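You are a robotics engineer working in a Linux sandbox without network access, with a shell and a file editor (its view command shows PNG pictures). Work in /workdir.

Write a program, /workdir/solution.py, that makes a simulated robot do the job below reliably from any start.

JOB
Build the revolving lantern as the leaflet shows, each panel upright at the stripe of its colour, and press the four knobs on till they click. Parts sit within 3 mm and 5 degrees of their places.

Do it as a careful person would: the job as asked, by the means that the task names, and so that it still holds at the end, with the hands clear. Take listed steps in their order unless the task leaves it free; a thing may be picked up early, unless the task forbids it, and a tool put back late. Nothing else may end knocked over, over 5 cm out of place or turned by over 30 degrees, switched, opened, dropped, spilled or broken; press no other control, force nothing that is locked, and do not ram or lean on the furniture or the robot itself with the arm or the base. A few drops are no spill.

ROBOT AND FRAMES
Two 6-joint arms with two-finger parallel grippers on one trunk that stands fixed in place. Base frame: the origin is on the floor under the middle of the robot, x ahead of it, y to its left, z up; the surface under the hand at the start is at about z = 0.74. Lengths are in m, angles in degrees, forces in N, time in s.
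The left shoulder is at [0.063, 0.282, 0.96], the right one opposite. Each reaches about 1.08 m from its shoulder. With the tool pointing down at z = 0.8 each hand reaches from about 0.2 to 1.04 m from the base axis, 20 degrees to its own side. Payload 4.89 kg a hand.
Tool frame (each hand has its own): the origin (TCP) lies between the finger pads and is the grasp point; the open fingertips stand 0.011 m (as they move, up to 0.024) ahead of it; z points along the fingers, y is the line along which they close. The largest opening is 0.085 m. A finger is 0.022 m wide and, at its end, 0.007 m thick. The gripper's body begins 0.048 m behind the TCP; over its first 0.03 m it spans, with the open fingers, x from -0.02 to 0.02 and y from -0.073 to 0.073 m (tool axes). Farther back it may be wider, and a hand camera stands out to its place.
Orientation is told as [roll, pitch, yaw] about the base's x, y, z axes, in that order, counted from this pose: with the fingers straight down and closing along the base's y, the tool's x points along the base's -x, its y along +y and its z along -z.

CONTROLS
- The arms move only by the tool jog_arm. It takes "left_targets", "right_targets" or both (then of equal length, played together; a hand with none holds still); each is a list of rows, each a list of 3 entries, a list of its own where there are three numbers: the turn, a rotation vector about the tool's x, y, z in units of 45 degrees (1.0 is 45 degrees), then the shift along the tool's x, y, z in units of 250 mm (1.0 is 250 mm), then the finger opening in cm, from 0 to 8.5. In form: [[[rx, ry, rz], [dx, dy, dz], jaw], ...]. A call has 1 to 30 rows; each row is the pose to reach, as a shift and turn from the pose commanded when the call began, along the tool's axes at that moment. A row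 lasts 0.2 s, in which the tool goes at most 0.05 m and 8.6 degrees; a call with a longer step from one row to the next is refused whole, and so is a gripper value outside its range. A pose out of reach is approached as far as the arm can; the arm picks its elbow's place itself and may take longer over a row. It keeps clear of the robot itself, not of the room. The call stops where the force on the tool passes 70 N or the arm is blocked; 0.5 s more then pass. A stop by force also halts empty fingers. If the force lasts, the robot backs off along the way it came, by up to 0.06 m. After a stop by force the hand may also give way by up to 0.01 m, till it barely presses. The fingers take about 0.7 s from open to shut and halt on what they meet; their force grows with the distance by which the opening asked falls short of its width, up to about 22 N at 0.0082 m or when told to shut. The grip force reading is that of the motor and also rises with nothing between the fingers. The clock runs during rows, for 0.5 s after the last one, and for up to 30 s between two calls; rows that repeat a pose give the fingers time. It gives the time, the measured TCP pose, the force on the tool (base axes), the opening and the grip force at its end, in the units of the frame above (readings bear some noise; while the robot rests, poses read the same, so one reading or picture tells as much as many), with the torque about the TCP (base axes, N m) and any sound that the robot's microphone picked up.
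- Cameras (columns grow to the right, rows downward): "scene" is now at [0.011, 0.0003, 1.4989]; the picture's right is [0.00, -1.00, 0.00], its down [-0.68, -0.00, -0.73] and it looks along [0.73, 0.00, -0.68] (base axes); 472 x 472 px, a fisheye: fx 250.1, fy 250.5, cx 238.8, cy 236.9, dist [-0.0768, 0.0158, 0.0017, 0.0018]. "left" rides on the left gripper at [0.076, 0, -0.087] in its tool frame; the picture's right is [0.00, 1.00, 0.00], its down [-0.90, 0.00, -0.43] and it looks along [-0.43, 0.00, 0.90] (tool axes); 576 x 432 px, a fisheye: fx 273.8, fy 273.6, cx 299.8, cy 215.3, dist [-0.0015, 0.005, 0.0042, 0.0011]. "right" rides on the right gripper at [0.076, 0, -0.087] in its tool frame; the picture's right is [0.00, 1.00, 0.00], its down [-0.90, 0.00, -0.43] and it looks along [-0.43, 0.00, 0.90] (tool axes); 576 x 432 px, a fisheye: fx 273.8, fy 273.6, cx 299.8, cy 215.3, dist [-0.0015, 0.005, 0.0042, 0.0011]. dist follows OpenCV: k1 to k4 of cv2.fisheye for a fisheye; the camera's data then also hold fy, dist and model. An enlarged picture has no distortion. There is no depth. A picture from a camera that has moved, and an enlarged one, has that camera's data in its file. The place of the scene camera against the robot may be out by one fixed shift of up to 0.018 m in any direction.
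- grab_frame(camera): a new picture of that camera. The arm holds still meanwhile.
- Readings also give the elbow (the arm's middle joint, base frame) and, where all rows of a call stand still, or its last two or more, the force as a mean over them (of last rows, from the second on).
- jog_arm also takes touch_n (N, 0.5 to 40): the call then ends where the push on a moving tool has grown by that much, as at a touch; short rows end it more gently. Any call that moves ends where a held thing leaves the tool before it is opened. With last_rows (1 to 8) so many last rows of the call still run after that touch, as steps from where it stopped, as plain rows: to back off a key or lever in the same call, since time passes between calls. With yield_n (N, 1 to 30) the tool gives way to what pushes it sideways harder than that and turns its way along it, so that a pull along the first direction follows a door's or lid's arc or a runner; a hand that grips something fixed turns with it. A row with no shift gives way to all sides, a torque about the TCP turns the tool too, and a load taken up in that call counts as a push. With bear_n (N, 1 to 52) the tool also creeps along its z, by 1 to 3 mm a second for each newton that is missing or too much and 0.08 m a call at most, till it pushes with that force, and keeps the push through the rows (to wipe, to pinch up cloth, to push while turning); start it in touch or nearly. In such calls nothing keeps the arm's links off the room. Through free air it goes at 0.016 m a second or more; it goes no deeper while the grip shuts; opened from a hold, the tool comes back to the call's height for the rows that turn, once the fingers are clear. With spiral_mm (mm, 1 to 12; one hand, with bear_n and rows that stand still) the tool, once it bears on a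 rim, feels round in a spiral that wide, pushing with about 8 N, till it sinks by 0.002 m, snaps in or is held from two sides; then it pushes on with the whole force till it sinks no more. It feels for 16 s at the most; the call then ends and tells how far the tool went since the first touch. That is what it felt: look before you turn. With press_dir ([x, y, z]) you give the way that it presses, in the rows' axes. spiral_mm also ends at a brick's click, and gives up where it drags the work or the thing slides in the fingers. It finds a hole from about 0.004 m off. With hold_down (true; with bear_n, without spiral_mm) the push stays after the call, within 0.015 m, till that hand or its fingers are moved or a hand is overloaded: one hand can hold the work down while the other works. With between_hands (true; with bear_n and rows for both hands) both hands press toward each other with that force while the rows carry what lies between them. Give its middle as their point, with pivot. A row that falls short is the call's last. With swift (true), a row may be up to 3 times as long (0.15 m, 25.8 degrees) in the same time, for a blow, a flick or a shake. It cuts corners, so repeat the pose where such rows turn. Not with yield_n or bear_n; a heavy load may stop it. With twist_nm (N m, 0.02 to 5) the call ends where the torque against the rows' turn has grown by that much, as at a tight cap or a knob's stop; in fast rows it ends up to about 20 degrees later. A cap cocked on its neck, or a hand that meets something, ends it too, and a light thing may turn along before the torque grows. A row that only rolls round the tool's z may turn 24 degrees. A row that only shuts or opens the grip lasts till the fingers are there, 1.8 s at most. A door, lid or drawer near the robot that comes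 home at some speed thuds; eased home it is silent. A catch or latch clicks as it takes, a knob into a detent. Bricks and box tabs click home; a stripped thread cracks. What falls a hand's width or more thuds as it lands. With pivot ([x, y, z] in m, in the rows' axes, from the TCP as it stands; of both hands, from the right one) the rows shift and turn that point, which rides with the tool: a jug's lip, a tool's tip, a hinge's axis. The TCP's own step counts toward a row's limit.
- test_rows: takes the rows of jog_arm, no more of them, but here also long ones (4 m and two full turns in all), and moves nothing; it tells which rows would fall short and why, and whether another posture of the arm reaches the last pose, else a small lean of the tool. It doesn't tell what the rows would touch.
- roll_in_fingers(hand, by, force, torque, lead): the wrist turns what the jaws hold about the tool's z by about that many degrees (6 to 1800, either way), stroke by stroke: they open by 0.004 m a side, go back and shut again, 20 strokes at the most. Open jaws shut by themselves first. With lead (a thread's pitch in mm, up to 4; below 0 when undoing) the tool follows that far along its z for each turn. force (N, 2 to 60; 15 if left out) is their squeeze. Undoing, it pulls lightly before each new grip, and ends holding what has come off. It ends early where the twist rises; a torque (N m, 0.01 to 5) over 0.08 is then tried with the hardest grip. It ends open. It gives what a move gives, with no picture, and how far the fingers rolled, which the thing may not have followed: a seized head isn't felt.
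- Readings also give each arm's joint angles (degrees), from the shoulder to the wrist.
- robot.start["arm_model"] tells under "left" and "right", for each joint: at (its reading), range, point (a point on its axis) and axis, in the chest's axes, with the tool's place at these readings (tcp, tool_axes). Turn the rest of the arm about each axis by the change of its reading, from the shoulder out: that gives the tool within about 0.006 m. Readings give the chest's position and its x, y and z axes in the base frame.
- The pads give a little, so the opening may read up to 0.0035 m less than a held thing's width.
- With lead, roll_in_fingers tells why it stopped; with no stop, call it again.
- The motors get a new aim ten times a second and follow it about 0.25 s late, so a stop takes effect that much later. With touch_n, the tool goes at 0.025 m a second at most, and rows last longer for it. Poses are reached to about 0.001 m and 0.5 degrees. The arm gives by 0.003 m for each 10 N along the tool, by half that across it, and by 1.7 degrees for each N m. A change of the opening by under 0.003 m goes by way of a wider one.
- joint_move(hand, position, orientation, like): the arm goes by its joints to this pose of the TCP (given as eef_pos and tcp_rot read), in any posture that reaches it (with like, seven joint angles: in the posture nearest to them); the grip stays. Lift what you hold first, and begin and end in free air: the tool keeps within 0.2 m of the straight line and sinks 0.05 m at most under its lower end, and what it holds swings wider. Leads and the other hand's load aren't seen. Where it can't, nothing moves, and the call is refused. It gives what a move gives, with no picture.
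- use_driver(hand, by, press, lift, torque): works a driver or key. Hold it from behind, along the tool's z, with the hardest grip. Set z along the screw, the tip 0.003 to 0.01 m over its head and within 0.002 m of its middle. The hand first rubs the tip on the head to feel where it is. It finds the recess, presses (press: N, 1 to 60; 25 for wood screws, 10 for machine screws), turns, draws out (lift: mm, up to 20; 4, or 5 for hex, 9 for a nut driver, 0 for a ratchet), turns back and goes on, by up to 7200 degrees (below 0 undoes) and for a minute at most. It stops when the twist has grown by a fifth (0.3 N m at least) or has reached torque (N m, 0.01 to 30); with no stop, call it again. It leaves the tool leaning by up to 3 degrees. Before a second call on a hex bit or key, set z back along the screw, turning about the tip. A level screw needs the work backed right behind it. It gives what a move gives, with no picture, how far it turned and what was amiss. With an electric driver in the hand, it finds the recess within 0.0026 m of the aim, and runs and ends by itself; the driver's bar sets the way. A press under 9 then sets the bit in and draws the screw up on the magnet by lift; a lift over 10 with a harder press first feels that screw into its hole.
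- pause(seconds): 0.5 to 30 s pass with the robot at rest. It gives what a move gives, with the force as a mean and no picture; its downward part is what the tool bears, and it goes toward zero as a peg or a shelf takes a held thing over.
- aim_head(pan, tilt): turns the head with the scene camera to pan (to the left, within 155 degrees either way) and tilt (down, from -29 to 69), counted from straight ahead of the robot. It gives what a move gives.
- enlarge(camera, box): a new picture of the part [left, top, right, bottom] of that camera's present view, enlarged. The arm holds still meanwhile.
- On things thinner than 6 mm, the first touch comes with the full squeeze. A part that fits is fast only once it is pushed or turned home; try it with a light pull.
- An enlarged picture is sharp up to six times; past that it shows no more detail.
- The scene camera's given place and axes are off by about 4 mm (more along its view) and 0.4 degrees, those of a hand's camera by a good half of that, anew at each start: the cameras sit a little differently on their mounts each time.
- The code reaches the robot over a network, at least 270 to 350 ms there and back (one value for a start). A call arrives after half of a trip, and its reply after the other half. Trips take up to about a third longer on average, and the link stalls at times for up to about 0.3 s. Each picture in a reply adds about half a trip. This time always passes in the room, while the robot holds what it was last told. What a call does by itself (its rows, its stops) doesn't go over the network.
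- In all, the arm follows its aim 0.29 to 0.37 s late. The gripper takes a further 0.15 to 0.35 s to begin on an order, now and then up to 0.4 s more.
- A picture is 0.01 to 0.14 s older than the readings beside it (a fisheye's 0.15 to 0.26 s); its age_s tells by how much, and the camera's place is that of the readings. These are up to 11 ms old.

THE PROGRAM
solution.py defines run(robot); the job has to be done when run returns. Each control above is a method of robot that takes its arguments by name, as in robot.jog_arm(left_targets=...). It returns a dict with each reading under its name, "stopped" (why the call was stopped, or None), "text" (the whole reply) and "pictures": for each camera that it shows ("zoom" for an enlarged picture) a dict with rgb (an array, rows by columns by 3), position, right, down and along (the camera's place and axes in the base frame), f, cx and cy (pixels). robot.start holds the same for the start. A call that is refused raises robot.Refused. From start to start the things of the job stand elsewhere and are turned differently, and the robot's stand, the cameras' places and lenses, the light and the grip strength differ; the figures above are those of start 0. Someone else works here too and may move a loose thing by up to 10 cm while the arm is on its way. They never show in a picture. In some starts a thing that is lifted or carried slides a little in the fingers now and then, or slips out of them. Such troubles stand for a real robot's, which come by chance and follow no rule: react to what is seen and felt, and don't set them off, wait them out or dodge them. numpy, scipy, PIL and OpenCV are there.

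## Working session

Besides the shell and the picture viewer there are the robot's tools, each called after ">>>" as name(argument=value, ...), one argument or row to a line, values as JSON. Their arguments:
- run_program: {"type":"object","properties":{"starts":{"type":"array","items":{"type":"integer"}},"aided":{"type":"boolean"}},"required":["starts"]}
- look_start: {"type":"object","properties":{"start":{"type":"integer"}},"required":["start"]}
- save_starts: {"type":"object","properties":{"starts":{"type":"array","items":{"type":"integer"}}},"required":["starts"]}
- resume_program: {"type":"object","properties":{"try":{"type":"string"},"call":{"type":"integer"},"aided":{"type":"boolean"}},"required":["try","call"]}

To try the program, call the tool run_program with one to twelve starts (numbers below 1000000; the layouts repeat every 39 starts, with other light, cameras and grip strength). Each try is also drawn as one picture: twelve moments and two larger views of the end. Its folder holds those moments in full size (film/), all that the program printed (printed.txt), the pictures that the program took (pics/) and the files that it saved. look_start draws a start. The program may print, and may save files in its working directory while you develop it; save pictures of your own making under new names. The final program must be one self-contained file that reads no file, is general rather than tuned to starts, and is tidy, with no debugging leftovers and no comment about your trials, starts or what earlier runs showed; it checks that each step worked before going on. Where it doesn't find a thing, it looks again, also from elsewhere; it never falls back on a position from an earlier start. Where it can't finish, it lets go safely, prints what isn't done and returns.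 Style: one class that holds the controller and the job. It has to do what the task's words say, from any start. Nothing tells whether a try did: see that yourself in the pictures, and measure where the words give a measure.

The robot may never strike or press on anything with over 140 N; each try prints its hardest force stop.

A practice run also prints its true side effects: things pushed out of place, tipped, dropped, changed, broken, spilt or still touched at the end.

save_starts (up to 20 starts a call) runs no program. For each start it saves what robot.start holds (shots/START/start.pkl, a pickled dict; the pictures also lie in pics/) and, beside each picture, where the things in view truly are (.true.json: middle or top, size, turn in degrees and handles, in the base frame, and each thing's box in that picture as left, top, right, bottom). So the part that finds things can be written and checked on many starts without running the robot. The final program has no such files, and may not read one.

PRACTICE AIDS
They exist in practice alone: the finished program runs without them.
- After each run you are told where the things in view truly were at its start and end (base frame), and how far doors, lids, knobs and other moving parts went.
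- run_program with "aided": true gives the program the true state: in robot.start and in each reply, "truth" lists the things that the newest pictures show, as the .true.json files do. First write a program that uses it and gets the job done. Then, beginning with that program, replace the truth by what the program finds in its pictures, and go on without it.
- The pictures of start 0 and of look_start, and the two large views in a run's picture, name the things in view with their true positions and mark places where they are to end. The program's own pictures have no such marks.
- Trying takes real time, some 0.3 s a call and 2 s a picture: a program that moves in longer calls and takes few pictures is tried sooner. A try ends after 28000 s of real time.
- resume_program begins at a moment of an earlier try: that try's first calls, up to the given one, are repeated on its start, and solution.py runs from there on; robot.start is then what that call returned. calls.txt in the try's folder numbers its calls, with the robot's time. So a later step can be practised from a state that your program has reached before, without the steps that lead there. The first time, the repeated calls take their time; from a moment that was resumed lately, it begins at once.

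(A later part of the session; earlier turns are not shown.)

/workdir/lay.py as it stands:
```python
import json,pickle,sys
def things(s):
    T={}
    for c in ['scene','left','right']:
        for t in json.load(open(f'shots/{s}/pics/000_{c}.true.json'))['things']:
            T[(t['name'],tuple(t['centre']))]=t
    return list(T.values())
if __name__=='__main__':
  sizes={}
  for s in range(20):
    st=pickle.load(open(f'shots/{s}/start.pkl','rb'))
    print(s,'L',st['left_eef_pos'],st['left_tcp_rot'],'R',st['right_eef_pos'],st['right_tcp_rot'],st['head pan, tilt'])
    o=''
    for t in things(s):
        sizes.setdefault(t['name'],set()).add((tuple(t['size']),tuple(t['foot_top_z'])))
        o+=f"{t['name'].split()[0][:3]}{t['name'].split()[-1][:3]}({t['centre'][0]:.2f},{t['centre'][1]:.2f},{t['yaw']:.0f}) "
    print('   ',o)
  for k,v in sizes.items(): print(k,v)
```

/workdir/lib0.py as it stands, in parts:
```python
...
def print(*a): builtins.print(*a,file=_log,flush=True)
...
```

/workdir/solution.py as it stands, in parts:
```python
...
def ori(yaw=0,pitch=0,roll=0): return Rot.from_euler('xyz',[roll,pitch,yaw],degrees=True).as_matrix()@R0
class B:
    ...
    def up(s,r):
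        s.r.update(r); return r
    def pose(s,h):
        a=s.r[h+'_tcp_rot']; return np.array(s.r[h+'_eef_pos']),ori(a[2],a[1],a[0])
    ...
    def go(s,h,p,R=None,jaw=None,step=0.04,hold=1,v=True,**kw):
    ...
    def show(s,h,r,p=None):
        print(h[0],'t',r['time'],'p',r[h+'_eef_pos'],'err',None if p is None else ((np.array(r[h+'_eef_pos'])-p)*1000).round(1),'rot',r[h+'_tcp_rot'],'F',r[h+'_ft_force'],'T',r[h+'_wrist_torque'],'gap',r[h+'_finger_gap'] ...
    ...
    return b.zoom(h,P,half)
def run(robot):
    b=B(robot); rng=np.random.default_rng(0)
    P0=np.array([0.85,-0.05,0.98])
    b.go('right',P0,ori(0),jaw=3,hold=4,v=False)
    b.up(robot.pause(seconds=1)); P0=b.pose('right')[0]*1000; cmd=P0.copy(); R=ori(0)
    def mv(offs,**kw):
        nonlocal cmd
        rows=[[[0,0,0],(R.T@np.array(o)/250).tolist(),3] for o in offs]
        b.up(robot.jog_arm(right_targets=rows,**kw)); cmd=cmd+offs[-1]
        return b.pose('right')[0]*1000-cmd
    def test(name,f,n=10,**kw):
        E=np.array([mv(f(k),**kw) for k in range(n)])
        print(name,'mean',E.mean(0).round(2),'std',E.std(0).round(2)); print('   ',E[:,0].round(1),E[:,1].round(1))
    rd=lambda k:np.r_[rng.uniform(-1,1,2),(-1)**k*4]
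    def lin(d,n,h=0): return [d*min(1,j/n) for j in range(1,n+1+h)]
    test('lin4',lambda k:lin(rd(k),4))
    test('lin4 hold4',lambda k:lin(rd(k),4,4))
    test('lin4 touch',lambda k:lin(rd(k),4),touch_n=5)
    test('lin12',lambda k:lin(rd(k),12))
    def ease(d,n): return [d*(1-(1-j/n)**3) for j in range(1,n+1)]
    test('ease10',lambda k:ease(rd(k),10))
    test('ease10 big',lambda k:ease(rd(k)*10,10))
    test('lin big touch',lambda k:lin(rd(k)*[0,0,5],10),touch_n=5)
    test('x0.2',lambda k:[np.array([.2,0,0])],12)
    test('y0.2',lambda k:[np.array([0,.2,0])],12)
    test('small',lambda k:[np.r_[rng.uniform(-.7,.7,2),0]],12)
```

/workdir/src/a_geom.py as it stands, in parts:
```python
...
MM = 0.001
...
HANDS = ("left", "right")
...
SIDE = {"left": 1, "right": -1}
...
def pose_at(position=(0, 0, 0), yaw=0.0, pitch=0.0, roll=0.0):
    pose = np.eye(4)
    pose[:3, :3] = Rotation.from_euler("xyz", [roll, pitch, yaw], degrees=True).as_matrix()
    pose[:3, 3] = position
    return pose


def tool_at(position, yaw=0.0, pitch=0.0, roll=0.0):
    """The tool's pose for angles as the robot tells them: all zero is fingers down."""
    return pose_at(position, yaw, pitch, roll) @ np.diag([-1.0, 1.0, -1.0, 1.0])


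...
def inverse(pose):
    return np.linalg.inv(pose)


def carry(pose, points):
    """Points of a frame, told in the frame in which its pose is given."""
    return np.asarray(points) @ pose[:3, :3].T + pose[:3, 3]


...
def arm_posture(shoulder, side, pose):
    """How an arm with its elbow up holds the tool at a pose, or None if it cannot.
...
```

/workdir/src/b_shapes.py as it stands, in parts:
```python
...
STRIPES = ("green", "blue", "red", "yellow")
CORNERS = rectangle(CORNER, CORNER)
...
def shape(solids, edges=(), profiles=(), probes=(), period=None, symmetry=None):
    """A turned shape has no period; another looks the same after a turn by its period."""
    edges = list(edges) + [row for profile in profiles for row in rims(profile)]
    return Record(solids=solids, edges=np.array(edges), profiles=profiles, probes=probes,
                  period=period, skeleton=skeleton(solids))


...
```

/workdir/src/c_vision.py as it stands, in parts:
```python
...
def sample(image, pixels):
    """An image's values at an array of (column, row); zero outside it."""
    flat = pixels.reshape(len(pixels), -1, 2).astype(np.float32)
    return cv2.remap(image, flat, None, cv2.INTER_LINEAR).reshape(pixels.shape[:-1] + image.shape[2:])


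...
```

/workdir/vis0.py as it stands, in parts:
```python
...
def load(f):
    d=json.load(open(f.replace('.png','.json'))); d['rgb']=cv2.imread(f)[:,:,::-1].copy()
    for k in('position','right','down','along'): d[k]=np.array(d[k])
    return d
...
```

View /workdir/pics/m.png

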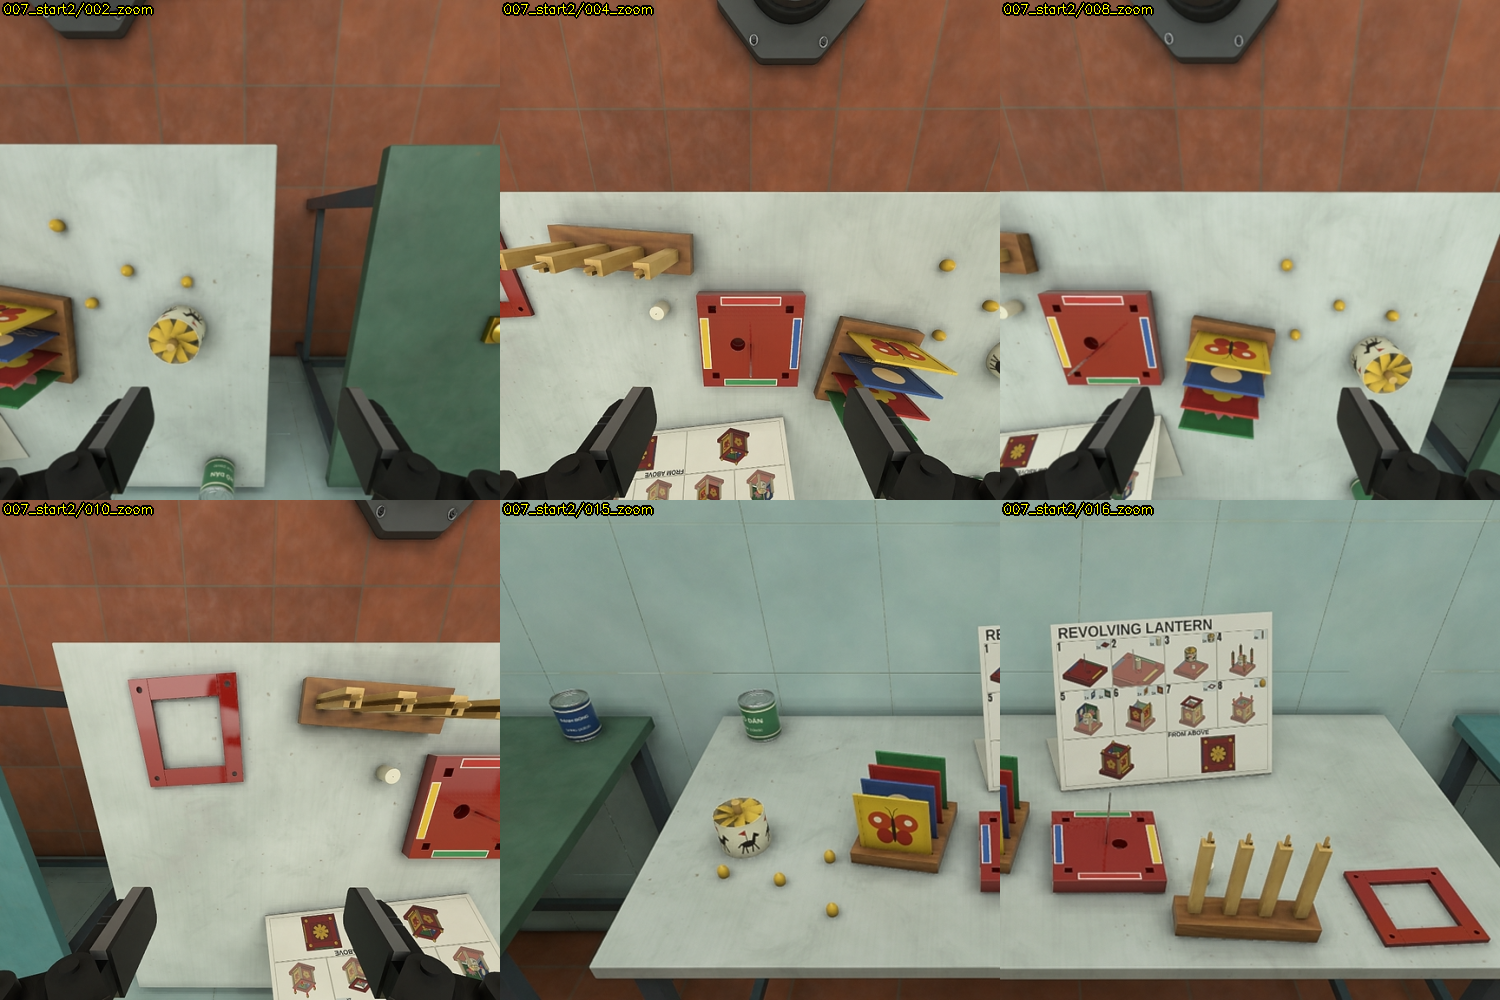

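```bash
cd /workdir && python - <<'E'
import json,pickle
d=json.load(open('shots/2/pics/000_scene.true.json')); print(d.keys()); print(d['things'][0]); print({k:v for k,v in d.items() if k!='things'})
st=pickle.load(open('shots/2/start.pkl','rb')); print(st.keys()); print(st['arm_model']['left']); print({k:(v if k!='rgb' else v.shape) for k,v in st['pictures']['left'].items()})
for s in range(20):
    st=pickle.load(open(f'shots/{s}/start.pkl','rb')); print(s,st['chest position'],st['arm_model']['left']['point'][0] if isinstance(st['arm_model']['left'],dict) and 'point' in st['arm_model']['left'] else '', end=' | ')
E
cat runs/007_start2/printed.txt | head -40; cat runs/007_start2/calls.txt | head -20
```

```text
dict_keys(['time_s', 'things'])
{'name': 'stub candle', 'centre': [0.814, -0.276, 0.759], 'size': [0.024, 0.024, 0.038], 'yaw': -75.0, 'tilt': 0, 'foot_top_z': [0.74, 0.778]}
{'time_s': 0.0}
dict_keys(['stopped', 'text', 'time', 'left_eef_pos', 'left_tcp_rot', 'left_ft_force', 'left_wrist_torque', 'left_finger_gap', 'left_grasp_force', 'left_joint angles', 'left_elbow', 'right_eef_pos', 'right_tcp_rot', 'right_ft_force', 'right_wrist_torque', 'right_finger_gap', 'right_grasp_force', 'right_joint angles', 'right_elbow', 'chest position', 'chest axes', 'head pan, tilt', 'pictures', 'arm_model'])
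{'at': [3.9, 1.32, 0.0, 104.01, 105.34, 89.98, 3.91], 'range': [[-170.0, 170.0], [-95.0, 112.0], [0.0, 0.0], [2.0, 164.0], [-66.0, 273.0], [-170.0, 170.0], [-175.0, 175.0]], 'point': [[0.06, 0.42, 0.0], [0.0506, 0.2823, 0.0], [0.0506, 0.2823, 0.0], [0.0693, 0.4124, 0.4249], [0.4465, 0.3867, 0.3213], [0.4378, 0.26, 0.3213], [0.5376, 0.2531, 0.2213]], 'axis': [[0.0, 0.0, -1.0], [0.0679, 0.9977, 0.0], [0.0, 0.0, 0.0], [0.0679, 0.9977, 0.0], [-0.0679, -0.9977, 0.0], [0.9977, -0.0679, 0.0003], [-0.0003, 0.0004, 1.0]], 'slides': [False, False, False, False, False, False, False], 'tcp': [0.5377, 0.2531, 0.0793], 'tool_axes': [[-1.0, -0.0003, -0.0003], [-0.0003, 1.0, -0.0004], [0.0003, -0.0004, -1.0]]}
{'position': array([0.4616, 0.2534, 1.1253]), 'right': array([-0.0013,  1.    , -0.0016]), 'down': array([0.9021, 0.0018, 0.4317]), 'along': array([ 4.317e-01, -8.000e-04, -9.021e-01]), 'f': 273.8, 'cx': 299.8, 'cy': 215.3, 'fy': 273.6, 'dist': array([-0.0015,  0.005 ,  0.0042,  0.0011]), 'model': 'fisheye', 'age_s': 0.22, 'rgb': (432, 576, 3)}
0 [0.0001, 0.0, 0.9601] [0.06, 0.42, 0.0] | 1 [-0.0001, 0.0001, 0.96] [0.06, 0.42, 0.0] | 2 [0.0001, -0.0001, 0.9599] [0.06, 0.42, 0.0] | 3 [-0.0001, -0.0001, 0.96] [0.06, 0.42, 0.0] | 4 [0.0001, 0.0, 0.96] [0.06, 0.42, 0.0] | 5 [-0.0001, -0.0002, 0.96] [0.06, 0.42, 0.0] | 6 [-0.0001, 0.0001, 0.9598] [0.06, 0.42, 0.0] | 7 [-0.0, 0.0001, 0.9599] [0.06, 0.42, 0.0] | 8 [-0.0001, 0.0001, 0.96] [0.06, 0.42, 0.0] | 9 [-0.0001, -0.0001, 0.96] [0.06, 0.42, 0.0] | 10 [0.0002, -0.0001, 0.9601] [0.06, 0.42, 0.0] | 11 [0.0, 0.0001, 0.9601] [0.06, 0.42, 0.0] | 12 [0.0, 0.0001, 0.9599] [0.06, 0.42, 0.0] | 13 [0.0002, -0.0, 0.9601] [0.06, 0.42, 0.0] | 14 [-0.0001, 0.0, 0.9599] [0.06, 0.42, 0.0] | 15 [-0.0001, -0.0, 0.9599] [0.06, 0.42, 0.0] | 16 [0.0002,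 -0.0001, 0.9601] [0.06, 0.42, 0.0] | 17 [-0.0, -0.0002, 0.96] [0.06, 0.42, 0.0] | 18 [-0.0001, 0.0, 0.9599] [0.06, 0.42, 0.0] | 19 [0.0001, 0.0, 0.9598] [0.06, 0.42, 0.0] | 1 3.2 s jog_arm
2 3.5 s enlarge
3 4.0 s grab_frame
4 4.5 s enlarge
5 4.9 s grab_frame
6 8.4 s jog_arm
7 8.7 s enlarge
8 9.2 s grab_frame
9 9.6 s enlarge
10 10.1 s grab_frame
11 14.1 s jog_arm
12 15.6 s aim_head
13 15.9 s enlarge
14 16.4 s enlarge
```

```bash
cd /workdir && cat > t4.py <<'E'
exec(open('off.py').read())
from lay import things
out={}
for s in range(20):
    st=pickle.load(open(f'shots/{s}/start.pkl','rb')); p=st['pictures']['scene']
    A=np.array([p['right'],p['down'],p['along']]); K=np.array([[p['f'],0,p['cx']],[0,p['fy'],p['cy']],[0,0,1]])
    xs,ys=np.arange(.55,1.1,.002),np.arange(-.4,.4,.002)
    G=np.stack(np.meshgrid(xs,ys,[.77],indexing='ij'),-1)[:,:,0]
    q=(G-p['position'])@A.T; uv=cv2.fisheye.distortPoints((q[...,:2]/q[...,2:]).reshape(1,-1,2),K,p['dist']).reshape(G.shape[:2]+(2,))
    im=sample(p['rgb'].astype(np.float32),uv)
    r=((im[...,0]>1.9*im[...,1])&(im[...,0]>60)&(im[...,1]<1.35*im[...,2]+5)).astype(np.float32)
    sc=cv2.blur(r,(70,70)); k=np.unravel_index(sc.argmax(),sc.shape)
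    m=sc>sc.max()-.01; c=G[m].mean(0)
    T=things(s); pan=np.mean([t['centre'] for t in T if t['name'].endswith('panel')],0); po=np.mean([t['centre'] for t in T if t['name'].endswith('post')],0)
    print(s,c[:2].round(3),round(float(sc.max()),2),'rack rel',(pan-c)[:2].round(2),'posts rel',(po-c)[:2].round(2)); out[s]=c
pickle.dump(out,open('floors.pkl','wb'))
E
python t4.py
```

```text
0 [ 0.831 -0.031] 0.94 rack rel [-0.04  0.2 ] posts rel [-0.05 -0.3 ]
1 [ 0.831 -0.009] 0.96 rack rel [-0.1  0.2] posts rel [-0.08 -0.23]
2 [ 0.873 -0.104] 0.94 rack rel [0.05 0.2 ] posts rel [-0.16 -0.21]
3 [0.88  0.083] 0.96 rack rel [-0.01  0.23] posts rel [-0.1  -0.23]
4 [0.814 0.045] 0.95 rack rel [0.06 0.18] posts rel [-0.04 -0.27]
5 [ 0.832 -0.019] 0.95 rack rel [-0.05  0.21] posts rel [-0.06 -0.25]
6 [0.824 0.043] 0.95 rack rel [0.08 0.2 ] posts rel [-0.07 -0.32]
7 [ 0.86  -0.126] 0.96 rack rel [-0.07  0.21] posts rel [-0.05 -0.22]
8 [0.837 0.08 ] 0.94 rack rel [-0.01  0.19] posts rel [-0.07 -0.28]
9 [ 0.837 -0.   ] 0.96 rack rel [0.1  0.22] posts rel [-0.1  -0.29]
10 [ 0.823 -0.02 ] 0.95 rack rel [0.04 0.2 ] posts rel [-0.05 -0.3 ]
11 [0.868 0.037] 0.96 rack rel [0.  0.2] posts rel [-0.1  -0.27]
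12 [0.835 0.076] 0.94 rack rel [-0.07  0.2 ] posts rel [-0.11 -0.27]
13 [0.873 0.052] 0.95 rack rel [-0.1  0.2] posts rel [-0.12 -0.3 ]
14 [ 0.839 -0.082] 0.96 rack rel [0.02 0.23] posts rel [-0.16 -0.21]
15 [ 0.835 -0.071] 0.96 rack rel [0.08 0.19] posts rel [-0.07 -0.23]
16 [ 0.89  -0.025] 0.93 rack rel [-0.08  0.21] posts rel [-0.06 -0.26]
17 [0.817 0.032] 0.94 rack rel [0.03 0.22] posts rel [-0.15 -0.28]
18 [0.837 0.037] 0.95 rack rel [0.05 0.2 ] posts rel [-0.14 -0.28]
19 [ 0.848 -0.027] 0.95 rack rel [0.05 0.2 ] posts rel [-0.18 -0.23]
```

```bash
cd /workdir && cat > t5.py <<'E'
exec(open('off.py').read())
F=pickle.load(open('floors.pkl','rb')); F[20]=np.array([.89,-.13,.77]); F[21]=np.array([.89,.09,.77])
def ok(h,p,yaws,lim=70):
    for t in range(0,lim+1,5):
        for y in yaws:
            for sg in (1,-1):
                a=arm_posture(np.array([.06,.42*SIDE[h],.96]),SIDE[h],tool_at(p,y,sg*t))
                if a and a.reach_left>.008: return t
    return 99
for s,c in F.items():
    o=f'{s:2d} {c[:2].round(2)} posts'
    for x,y in CORNERS: o+=' %2d/%2d'%tuple(ok(h,c+[x*MM,y*MM,.145],(0,90,180,-90)) for h in ('right','left'))
    o+=' panels'
    for k,col in enumerate(STRIPES):
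        P=pose_at(c,90*k)
        o+=f' {col[0]} %2d/%2d'%tuple(min(ok(h,carry(P,[.065,d,.25]),(90*k+90,90*k-90)) for d in (-.03,0,.03)) for h in ('left','right'))
    o+=' knobs'
    for x,y in CORNERS: o+=' %2d/%2d'%tuple(ok(h,c+[x*MM,y*MM,.19],range(-180,180,15)) for h in ('left','right'))
    o+=' drum %d'%ok('left',c+[0,0,.2],range(-180,180,15))
    print(o)
E
python t5.py
```

```text
 0 [ 0.83 -0.03] posts  0/ 0  5/25 15/10  0/ 0 panels g 40/30 b  0/ 5 r  0/ 0 y 15/ 0 knobs  0/ 0 25/ 5 10/20  0/ 0 drum 5
 1 [ 0.83 -0.01] posts  0/ 0  5/25 20/ 5  0/ 0 panels g 35/30 b  0/ 5 r  0/ 0 y 10/ 0 knobs  0/ 0 20/ 5 10/20  0/ 0 drum 5
 2 [ 0.87 -0.1 ] posts  0/20  5/99 20/30  0/ 0 panels g 99/50 b 15/ 5 r 15/ 0 y 35/ 0 knobs 20/ 0 50/10 25/20  0/ 0 drum 20
 3 [0.88 0.08] posts  0/ 0 25/20 99/10 15/ 0 panels g 55/99 b  0/35 r  0/15 y 10/10 knobs  0/ 0 25/25 10/45  0/15 drum 5
 4 [0.81 0.05] posts  0/ 0  5/10 25/ 0  0/ 0 panels g 20/35 b  0/10 r  0/ 0 y  0/ 0 knobs  0/ 0 15/10  0/25  0/ 0 drum 0
 5 [ 0.83 -0.02] posts  0/ 0  5/25 20/10  0/ 0 panels g 35/30 b  0/ 5 r  0/ 0 y 10/ 0 knobs  0/ 0 25/ 5 10/20  0/ 0 drum 5
 6 [0.82 0.04] posts  0/ 0 10/15 25/ 0  0/ 0 panels g 25/35 b  0/15 r  0/ 0 y  0/ 0 knobs  0/ 0 15/10  5/25  0/ 0 drum 0
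 7 [ 0.86 -0.13] posts  0/20  0/99 10/30  0/ 0 panels g 99/35 b 15/ 0 r 15/ 0 y 35/ 0 knobs 20/ 0 50/ 5 25/15  0/ 0 drum 20
 8 [0.84 0.08] posts  0/ 0 15/10 40/ 0  5/ 0 panels g 25/50 b  0/20 r  0/ 0 y  0/ 5 knobs  0/ 0 15/15  5/35  0/10 drum 0
 9 [ 0.84 -0.  ] posts  0/ 0  5/25 25/ 5  0/ 0 panels g 35/35 b  0/10 r  0/ 0 y 10/ 0 knobs  0/ 0 20/10 10/20  0/ 0 drum 5
10 [ 0.82 -0.02] posts  0/ 0  0/25 15/ 5  0/ 0 panels g 35/25 b  0/ 5 r  0/ 0 y 10/ 0 knobs  0/ 0 20/ 5 10/15  0/ 0 drum 5
11 [0.87 0.04] posts  0/ 0 20/25 40/10  5/ 0 panels g 50/60 b  0/20 r  0/ 0 y 10/ 5 knobs  0/ 0 25/20 15/35  0/10 drum 5
12 [0.83 0.08] posts  0/ 0 15/10 35/ 0  5/ 0 panels g 25/50 b  0/20 r  0/ 0 y  0/ 0 knobs  0/ 0 15/15  5/30  0/ 5 drum 0
13 [0.87 0.05] posts  0/ 0 20/25 45/10 10/ 0 panels g 55/70 b  0/25 r  0/ 5 y 10/ 5 knobs  0/ 0 25/20 15/40  0/10 drum 5
14 [ 0.84 -0.08] posts  0/ 5  0/40 10/15  0/ 0 panels g 50/25 b  5/ 0 r  0/ 0 y 25/ 0 knobs 10/ 0 35/ 5 15/15  0/ 0 drum 15
15 [ 0.83 -0.07] posts  0/ 5  0/35 15/15  0/ 0 panels g 45/25 b  0/ 0 r  0/ 0 y 20/ 0 knobs  5/ 0 30/ 5 15/15  0/ 0 drum 10
16 [ 0.89 -0.02] posts  0/10 15/45 35/20  0/ 0 panels g 99/99 b 10/15 r  5/ 0 y 25/ 5 knobs 10/ 0 40/20 20/30  0/ 5 drum 15
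17 [0.82 0.03] posts  0/ 0  5/15 25/ 0  0/ 0 panels g 20/30 b  0/10 r  0/ 0 y  0/ 0 knobs  0/ 0 15/10  5/20  0/ 0 drum 0
18 [0.84 0.04] posts  0/ 0 10/15 30/ 5  0/ 0 panels g 30/45 b  0/15 r  0/ 0 y  5/ 0 knobs  0/ 0 20/15  5/25  0/ 5 drum 0
19 [ 0.85 -0.03] posts  0/ 0  5/30 20/10  0/ 0 panels g 45/40 b  0/10 r  0/ 0 y 15/ 0 knobs  5/ 0 30/10 15/20  0/ 0 drum 10
20 [ 0.89 -0.13] posts  0/30 10/99 20/40  0/ 5 panels g 99/65 b 20/ 5 r 25/ 0 y 50/ 0 knobs 25/ 0 99/10 35/20  5/ 0 drum 30
21 [0.89 0.09] posts  0/ 0 30/25 99/10 20/ 0 panels g 65/99 b  0/35 r  0/20 y 10/15 knobs  0/ 5 25/30 15/50  0/20 drum 5
```

```bash
cd /workdir && python - <<'E'
s=open('solution.py').read()
s=s[:s.index('def run(robot):')]+'''def run(robot):
    b=B(robot); h='right'; R=ori(0,-10)
    b.go('left',[.55,.45,1.05],ori(0),v=False)
    b.go(h,[.775,-.02,.95],R,jaw=8.5); b.go(h,[.775,-.02,.795],R,hold=3)
    b.go(h,[.775,-.02,.77],R,step=.002,touch_n=4)
    for F in (8,16):
      for k in range(2):
        rows=[[[0,0,0],(R.T@np.array([-.002*j,0,0])/.25).tolist(),8.5] for j in range(1,9)]
        r=b.up(robot.jog_arm(right_targets=rows,bear_n=F)); b.show(h,r); print(r['text'][:150])
    p=b.pose(h)[0]; b.go(h,p+[0,0,.2],R); b.go(h,[.55,-.45,1.05],ori(0))
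    h='left'; R=ori(90,0)
    b.go(h,[.724,.166,.96],R,jaw=2.2); b.go(h,[.724,.166,.876],R,hold=2,step=.02); b.go(h,[.724,.166,.876],R,jaw=0,hold=4)
    for k in range(1,4): b.go(h,[.724-.02*k,.166+.005*k,.876],R,step=.004,hold=0)
    b.go(h,b.pose(h)[0],R,jaw=2.2,hold=4); b.go(h,b.pose(h)[0]+[0,0,.15],R); b.go(h,[.55,.3,1.1],ori(0,-10))
    b.go('right',[.6,-.1,1.1],ori(0,-10))
'''
open('solution.py','w').write(s)
E
```

```text
(no output)
```

>>> run_program(
  starts=[0],
)

```text
start 0: the program ran to its end; ended at 54 s after 20 calls; force stops 0; side effects: none; picture: runs/009_start0/film.png
truly, at the start (base frame, m): stub candle middle [0.705, -0.151, 0.759], turned 117.0 degrees; picture drum middle [1.027, 0.469, 0.784], turned 104.0 degrees; grooved post middle [0.799, -0.258, 0.836], turned -105.0 degrees; grooved post middle [0.785, -0.308, 0.836], turned -105.0 degrees; grooved post middle [0.771, -0.358, 0.836], turned -105.0 degrees; grooved post middle [0.757, -0.408, 0.836], turned -105.0 degrees; red blossom panel middle [0.808, 0.167, 0.813], turned -90.0 degrees; yellow butterfly panel middle [0.724, 0.166, 0.813], turned -90.0 degrees; green lotus panel middle [0.85, 0.167, 0.813], turned -90.0 degrees; blue moon panel middle [0.766, 0.167, 0.813], turned -90.0 degrees; top frame middle [0.969, -0.231, 0.744], turned -84.0 degrees; corner knob middle [0.632, 0.235, 0.752], turned 111.0 degrees; corner knob middle [0.683, 0.429, 0.752], turned -81.0 degrees; corner knob middle [0.914, 0.31, 0.752], turned 56.0 degrees; corner knob middle [0.712, 0.293, 0.752], turned 76.0 degrees; post block middle [0.778, -0.333, 0.755], turned -105.0 degrees
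truly, at the end (base frame, m): stub candle middle [0.705, -0.151, 0.759], turned 117.0 degrees; picture drum middle [1.027, 0.469, 0.784], turned 104.0 degrees; grooved post middle [0.799, -0.258, 0.836], turned -105.0 degrees; grooved post middle [0.785, -0.308, 0.836], turned -105.0 degrees; grooved post middle [0.771, -0.358, 0.836], turned -105.0 degrees; grooved post middle [0.757, -0.408, 0.836], turned -105.0 degrees; red blossom panel middle [0.752, 0.175, 0.813], turned -90.0 degrees; yellow butterfly panel middle [0.668, 0.176, 0.813], turned -90.0 degrees; green lotus panel middle [0.794, 0.175, 0.813], turned -90.0 degrees; blue moon panel middle [0.71, 0.175, 0.813], turned -90.0 degrees; top frame middle [0.969, -0.231, 0.744], turned -84.0 degrees; corner knob middle [0.632, 0.235, 0.752], turned 111.0 degrees; corner knob middle [0.683, 0.429, 0.752], turned -81.0 degrees; corner knob middle [0.914, 0.31, 0.752], turned 56.0 degrees; corner knob middle [0.712, 0.293, 0.752], turned 76.0 degrees; panel block middle [0.738, 0.175, 0.753], turned -90.0 degrees
```

```bash
cd /workdir && cut -c1-230 runs/009_start0/log.txt; ls runs/009_start0/film; grep -rl "lantern floor" runs shots start0 | head
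```

```text
r t 5.1 p [0.7738, -0.0211, 0.9483] err [-1.2 -1.1 -1.7] rot [-0.1, -10.1, -0.2] F [0.0, -0.1, 0.2] T [0.02, 0.04, 0.0] gap 0.0852 0.0 stop None []
r t 8.4 p [0.7762, -0.0169, 0.7973] err [1.2 3.1 2.3] rot [0.3, -9.8, 0.3] F [0.0, 0.3, -0.7] T [-0.02, 0.0, 0.02] gap 0.0852 0.0 stop None []
r t 11.4 p [0.7757, -0.0203, 0.7825] err [ 0.7 -0.3 12.5] rot [0.0, -9.9, 0.3] F [-0.4, -1.0, -0.3] T [0.0, -0.02, 0.02] gap 0.0852 0.2 stop stopped in row 11 (right hand): the force on the tool changed by as much as was asked; th
r t 14.0 p [0.763, -0.0207, 0.7822] err None rot [0.1, -10.3, -0.2] F [6.1, -1.6, 10.0] T [0.0, 0.02, -0.01] gap 0.0859 0.9 stop None []
time: 14.0
left_eef_pos: [0.5493, 0.451, 1.0484]
left_tcp_rot: [0.0, 0.0, 0.0]
left_ft_force: [0.1, -0.3, 0.4]
left_wrist_torque: [-0.03, 0.03, -0.02]
r t 16.6 p [0.7471, -0.0202, 0.782] err None rot [0.0, -10.3, -0.2] F [6.1, -0.1, 11.1] T [-0.03, 0.01, 0.01] gap 0.0859 1.3 stop None []
time: 16.6
left_eef_pos: [0.5493, 0.451, 1.0484]
left_tcp_rot: [0.0, 0.0, 0.0]
left_ft_force: [0.6, -0.5, 0.0]
left_wrist_torque: [-0.01, 0.01, 0.0]
l
r t 19.1 p [0.7331, -0.0197, 0.7783] err None rot [0.0, -10.8, -0.2] F [5.6, -1.1, 15.2] T [-0.02, -0.06, -0.01] gap 0.0881 2.3 stop None []
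time: 19.1
left_eef_pos: [0.5492, 0.451, 1.0485]
left_tcp_rot: [0.0, 0.0, 0.0]
left_ft_force: [-0.7, -1.0, 0.5]
left_wrist_torque: [0.01, -0.03, 0.01]
r t 21.7 p [0.715, -0.0203, 0.7612] err None rot [-0.1, -10.1, -0.1] F [-1.6, -0.4, -0.1] T [-0.01, -0.01, 0.0] gap 0.0852 0.1 stop None []
time: 21.7
left_eef_pos: [0.5495, 0.451, 1.0483]
left_tcp_rot: [0.0, 0.0, 0.0]
left_ft_force: [-0.4, -0.9, 0.1]
left_wrist_torque: [0.01, -0.01, 0.02]
r t 24.1 p [0.7158, -0.0201, 0.9626] err [0.8 0.2 1.4] rot [-0.1, -10.0, -0.1] F [0.2, 1.0, -0.2] T [-0.02, -0.03, 0.03] gap 0.0852 0.0 stop None []
r t 27.7 p [0.5499, -0.449, 1.0484] err [-0.1  1.  -1.6] rot [0.1, 0.1, 0.4] F [0.2, -0.4, 0.0] T [-0.01, 0.02, 0.0] gap 0.0852 0.1 stop None []
l t 31.2 p [0.7233, 0.1656, 0.9613] err [-0.7 -0.4  1.3] rot [-0.2, 0.0, 90.1] F [0.0, 0.1, 0.7] T [0.04, 0.01, 0.0] gap 0.0216 0.1 stop None []
l t 33.6 p [0.7245, 0.1669, 0.8747] err [ 0.5  0.9 -1.3] rot [0.0, 0.0, 90.1] F [-0.1, 0.4, 0.2] T [0.01, 0.0, 0.02] gap 0.0216 0.0 stop None []
l t 35.6 p [0.7243, 0.1658, 0.8763] err [ 0.3 -0.2  0.3] rot [-0.2, 0.0, 89.9] F [2.5, 0.2, -0.4] T [0.0, -0.34, 0.02] gap 0.0045 18.3 stop None []
l t 37.8 p [0.7051, 0.1709, 0.877] err [ 1.1 -0.1  1. ] rot [-0.7, 0.2, 89.7] F [4.3, -0.5, 1.7] T [-0.05, -0.49, -0.07] gap 0.0047 19.3 stop None []
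l t 40.1 p [0.6828, 0.175, 0.8771] err [-1.2 -1.   1.1] rot [0.1, -0.2, 90.1] F [4.2, -0.8, 1.5] T [0.04, -0.47, 0.0] gap 0.0047 18.9 stop None []
l t 42.1 p [0.6649, 0.1806, 0.8774] err [ 0.9 -0.4  1.4] rot [0.0, 0.2, 89.7] F [5.3, -2.6, 3.6] T [-0.12, -0.63, -0.18] gap 0.0071 21.3 stop None []
l t 45.1 p [0.6635, 0.1813, 0.8745] err [-1.4  0.7 -2.9] rot [1.0, -0.3, 90.3] F [-0.8, -0.4, -0.3] T [-0.03, -0.02, -0.02] gap 0.0223 0.0 stop None []
l t 47.1 p [0.6648, 0.1794, 1.0236] err [ 1.3 -1.9 -0.9] rot [0.1, 0.2, 90.2] F [-0.2, -0.6, 0.5] T [-0.05, 0.03, -0.01] gap 0.0223 0.1 stop None []
l t 50.7 p [0.5486, 0.3017, 1.1008] err [-1.4  1.7  0.8] rot [0.4, -10.1, -0.2] F [0.3, -0.1, -0.3] T [0.03, 0.03, 0.01] gap 0.0223 0.1 stop None []
r t 53.8 p [0.6006, -0.1019, 1.0998] err [ 0.6 -1.9 -0.2] rot [0.0, -10.0, -0.2] F [0.0, 0.6, 0.1] T [0.02, -0.04, -0.01] gap 0.0852 0.0 stop None []
00_0s.png
01_5s.png
02_12s.png
03_12s.png
04_19s.png
05_28s.png
06_34s.png
07_40s.png
08_47s.png
09_47s.png
10_54s.png
11_54s.png
```

View /workdir/runs/009_start0/film.png

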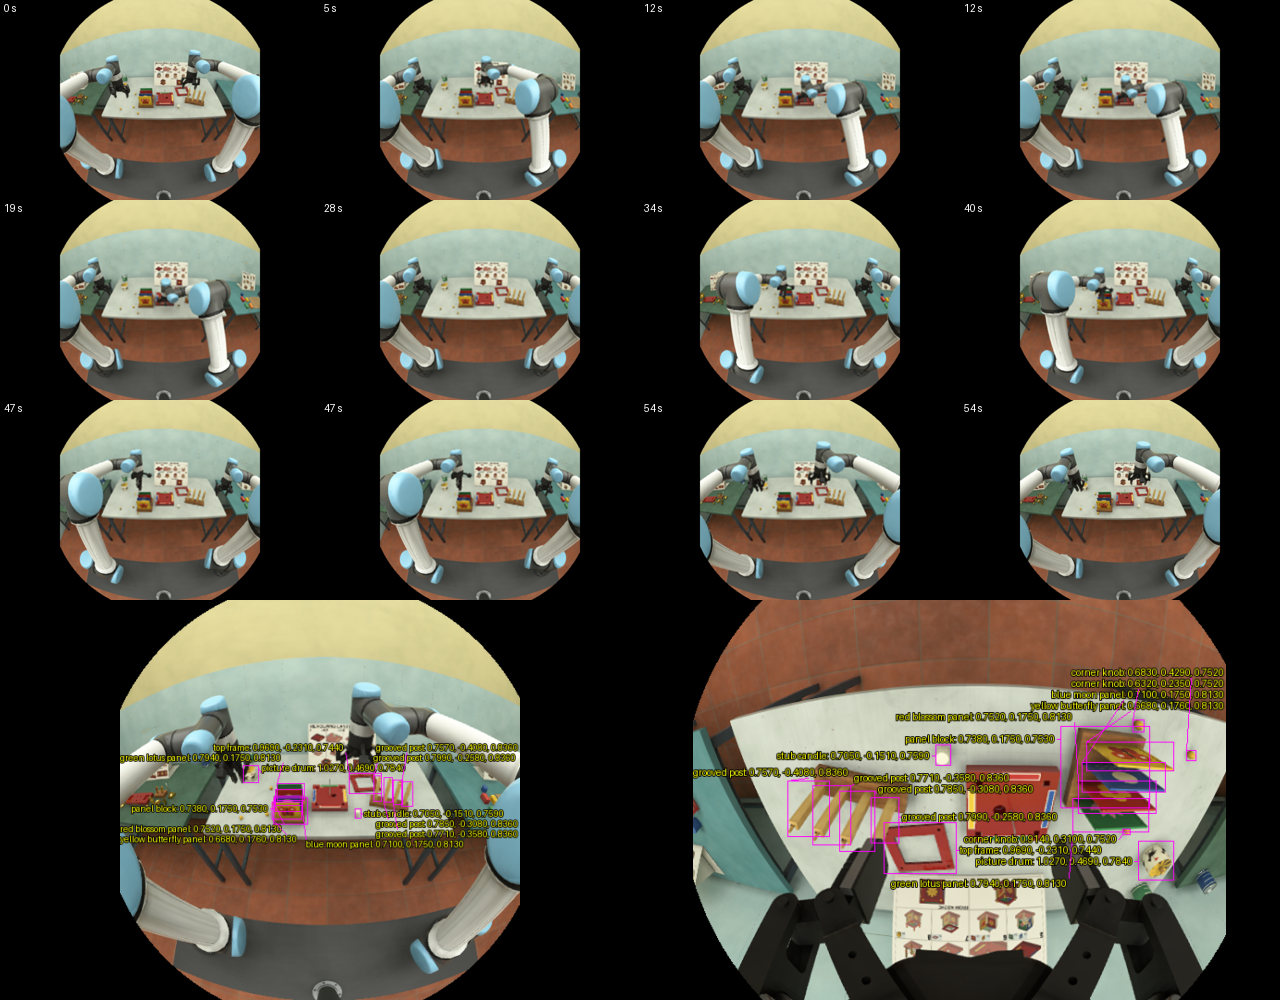

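```bash
cd /workdir && python - <<'E'
s=open('solution.py').read()
s=s[:s.index('def run(robot):')]+'''def run(robot):
    b=B(robot); h='right'; R=ori(0,-10)
    b.go('left',[.55,.45,1.05],ori(0),v=False)
    b.go(h,[.70,-.02,.95],R,jaw=5); b.go(h,[.70,-.02,.772],R,hold=3)
    b.go(h,[.73,-.02,.772],R,step=.002,touch_n=4)
    for k in range(6):
        r=b.go(h,b.pose(h)[0]+[.003,0,0],R,step=.001,hold=3)
        if abs(r['right_ft_force'][0])>25: break
    b.go(h,b.pose(h)[0]-[.03,0,0],R,step=.005)
    b.go(h,[.75,-.02,1.0],R)
'''
open('solution.py','w').write(s)
E
```

```text
(no output)
```

>>> run_program(
  starts=[0],
)

```text
start 0: the program ran to its end; ended at 30 s after 12 calls; force stops 0; side effects: none; picture: runs/010_start0/film.png
truly, at the start (base frame, m): stub candle middle [0.705, -0.151, 0.759], turned 117.0 degrees; picture drum middle [1.027, 0.469, 0.784], turned 104.0 degrees; grooved post middle [0.799, -0.258, 0.836], turned -105.0 degrees; grooved post middle [0.785, -0.308, 0.836], turned -105.0 degrees; grooved post middle [0.771, -0.358, 0.836], turned -105.0 degrees; grooved post middle [0.757, -0.408, 0.836], turned -105.0 degrees; red blossom panel middle [0.808, 0.167, 0.813], turned -90.0 degrees; yellow butterfly panel middle [0.724, 0.166, 0.813], turned -90.0 degrees; green lotus panel middle [0.85, 0.167, 0.813], turned -90.0 degrees; blue moon panel middle [0.766, 0.167, 0.813], turned -90.0 degrees; top frame middle [0.969, -0.231, 0.744], turned -84.0 degrees; corner knob middle [0.632, 0.235, 0.752], turned 111.0 degrees; corner knob middle [0.683, 0.429, 0.752], turned -81.0 degrees; corner knob middle [0.914, 0.31, 0.752], turned 56.0 degrees; corner knob middle [0.712, 0.293, 0.752], turned 76.0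 degrees; post block middle [0.778, -0.333, 0.755], turned -105.0 degrees
truly, at the end (base frame, m): stub candle middle [0.705, -0.151, 0.759], turned 117.0 degrees; picture drum middle [1.027, 0.469, 0.784], turned 104.0 degrees; grooved post middle [0.799, -0.258, 0.836], turned -105.0 degrees; grooved post middle [0.785, -0.308, 0.836], turned -105.0 degrees; grooved post middle [0.771, -0.358, 0.836], turned -105.0 degrees; grooved post middle [0.757, -0.408, 0.836], turned -105.0 degrees; red blossom panel middle [0.808, 0.167, 0.813], turned -90.0 degrees; yellow butterfly panel middle [0.724, 0.166, 0.813], turned -90.0 degrees; green lotus panel middle [0.85, 0.167, 0.813], turned -90.0 degrees; blue moon panel middle [0.766, 0.167, 0.813], turned -90.0 degrees; top frame middle [0.969, -0.231, 0.744], turned -84.0 degrees; corner knob middle [0.632, 0.235, 0.752], turned 111.0 degrees; corner knob middle [0.683, 0.429, 0.752], turned -81.0 degrees; corner knob middle [0.914, 0.31, 0.752], turned 56.0 degrees; corner knob middle [0.712, 0.293, 0.752], turned 76.0 degrees; lantern floor middle [0.842, -0.02, 0.808], turned -90.0 degrees
```

```bash
cd /workdir && cut -c1-200 runs/010_start0/log.txt
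```

```text
r t 4.3 p [0.6994, -0.0203, 0.9486] err [-0.6 -0.3 -1.4] rot [-0.1, -10.0, -0.1] F [-0.6, -0.6, 0.2] T [-0.02, -0.03, 0.01] gap 0.0504 0.0 stop None []
r t 6.9 p [0.6995, -0.0197, 0.7746] err [-0.5  0.3  2.6] rot [-0.1, -10.0, -0.1] F [0.2, 0.1, -0.8] T [0.01, -0.03, 0.01] gap 0.0504 0.0 stop None []
r t 10.3 p [0.7208, -0.0192, 0.7724] err [-9.2  0.8  0.4] rot [-0.1, -10.0, -0.1] F [0.5, -0.7, -0.1] T [0.0, 0.03, -0.01] gap 0.0504 0.1 stop stopped in row 13 (right hand): the force on the tool cha
r t 12.7 p [0.7228, -0.0196, 0.7732] err [-1.  -0.4  0.8] rot [0.3, -9.9, 0.1] F [-4.1, 0.5, 1.1] T [-0.07, 0.06, -0.07] gap 0.05 0.0 stop None []
r t 15.0 p [0.725, -0.0189, 0.7726] err [-0.8  0.7 -0.6] rot [0.3, -9.9, 0.2] F [-4.9, 0.6, 1.9] T [0.0, 0.06, 0.0] gap 0.0503 0.1 stop None []
r t 17.4 p [0.7292, -0.0193, 0.772] err [ 1.2 -0.4 -0.6] rot [-0.3, -10.1, 0.0] F [-3.9, 0.8, -0.3] T [0.02, 0.07, 0.1] gap 0.0503 0.5 stop None []
r t 19.8 p [0.7317, -0.0197, 0.7728] err [-0.5 -0.4  0.8] rot [-0.3, -10.0, 0.1] F [-3.4, 0.6, 1.0] T [0.01, 0.02, 0.06] gap 0.0503 0.9 stop None []
r t 22.2 p [0.7342, -0.0195, 0.7725] err [-0.5  0.2 -0.3] rot [0.2, -9.8, 0.0] F [-4.3, 0.1, 1.8] T [-0.01, 0.05, -0.02] gap 0.0503 0.4 stop None []
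r t 24.6 p [0.7372, -0.0189, 0.7721] err [ 0.   0.6 -0.4] rot [0.2, -10.1, 0.0] F [-4.7, 0.4, 1.7] T [-0.02, 0.07, 0.0] gap 0.0503 0.3 stop None []
r t 27.1 p [0.7084, -0.0199, 0.7723] err [ 1.2 -1.   0.2] rot [0.2, -10.3, 0.0] F [0.2, 0.3, 0.7] T [0.02, 0.02, 0.01] gap 0.0503 0.0 stop None []
r t 29.5 p [0.7502, -0.0167, 1.0005] err [0.2 3.3 0.5] rot [-0.2, -10.0, 0.0] F [0.1, 0.0, -0.1] T [0.01, -0.05, -0.02] gap 0.0503 0.0 stop None []
```

```bash
cd /workdir
cat > t6.py <<'E'
exec(open('off.py').read())
from lay import things
for s in range(20):
    T=things(s); b=[t for t in T if t['name']=='panel block']
    if b:
        P=inverse(pose_at(b[0]['centre'],b[0]['yaw']+90))
        print(s,[(t['name'][0],(carry(P,t['centre'])[:2]*1000).round().tolist(),t['tilt']) for t in T if t['name'].endswith('panel')])
for s in (0,1,5):
    st=pickle.load(open(f'shots/{s}/start.pkl','rb'))
    for h in HANDS:
        r,p,y=st[h+'_tcp_rot']; a=arm_posture(np.array([.06,.42*SIDE[h],.96]),SIDE[h],tool_at(st[h+'_eef_pos'],y,p,r))
        print(h,round(a.heading,1),a.links[12],st[h+'_elbow'],st[h+'_joint angles'])
E
python t6.py; grep -h "sound\|heard" -r runs/*/log.txt runs/*/printed.txt | head -5
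```

```text
1 [('r', [17.0, -1.0], 3), ('y', [-67.0, -1.0], 3), ('g', [59.0, -0.0], 3), ('b', [-25.0, -1.0], 3)]
5 [('r', [17.0, 0.0], 3), ('y', [-66.0, 0.0], 3), ('g', [59.0, -1.0], 3), ('b', [-25.0, 0.0], 3)]
7 [('r', [18.0, 1.0], 3), ('y', [-66.0, -0.0], 3), ('g', [60.0, 1.0], 3), ('b', [-24.0, -0.0], 3)]
8 [('r', [17.0, 0.0], 3), ('y', [-67.0, 1.0], 3), ('g', [59.0, 0.0], 3), ('b', [-25.0, 0.0], 3)]
13 [('r', [17.0, 0.0], 3), ('y', [-67.0, 0.0], 3), ('g', [60.0, 1.0], 3), ('b', [-25.0, -0.0], 3)]
16 [('r', [17.0, 0.0], 3), ('y', [-67.0, 0.0], 3), ('g', [60.0, 1.0], 3), ('b', [-25.0, 1.0], 3)]
left 1.4 [0.0582 0.42   1.385 ] [0.0579, 0.4127, 1.3823] [-1.4, -0.2, 0.0, 105.7, 105.5, 90.0, -1.4]
right 8.1 [ 0.1895 -0.4015  1.3644] [0.1867, -0.3963, 1.3625] [8.1, 17.9, 0.0, 85.7, 103.6, 90.0, 8.1]
left 1.6 [0.0936 0.4209 1.3837] [0.0953, 0.4108, 1.3834] [-1.6, 4.5, 0.0, 101.4, 105.9, 90.0, -1.5]
right -48.2 [-0.0123 -0.339   1.3709] [-0.0113, -0.3351, 1.3704] [-48.2, -14.8, 0.0, 124.0, 109.2, 90.0, -48.2]
left 5.5 [0.2224 0.4356 1.3524] [0.2221, 0.4267, 1.3531] [-5.5, 22.6, 0.0, 81.4, 104.0, 90.0, -5.5]
right -48.9 [-0.0066 -0.3437  1.3727] [0.0008, -0.3386, 1.3728] [-48.9, -13.8, 0.0, 123.8, 109.9, 90.0, -48.9]
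```

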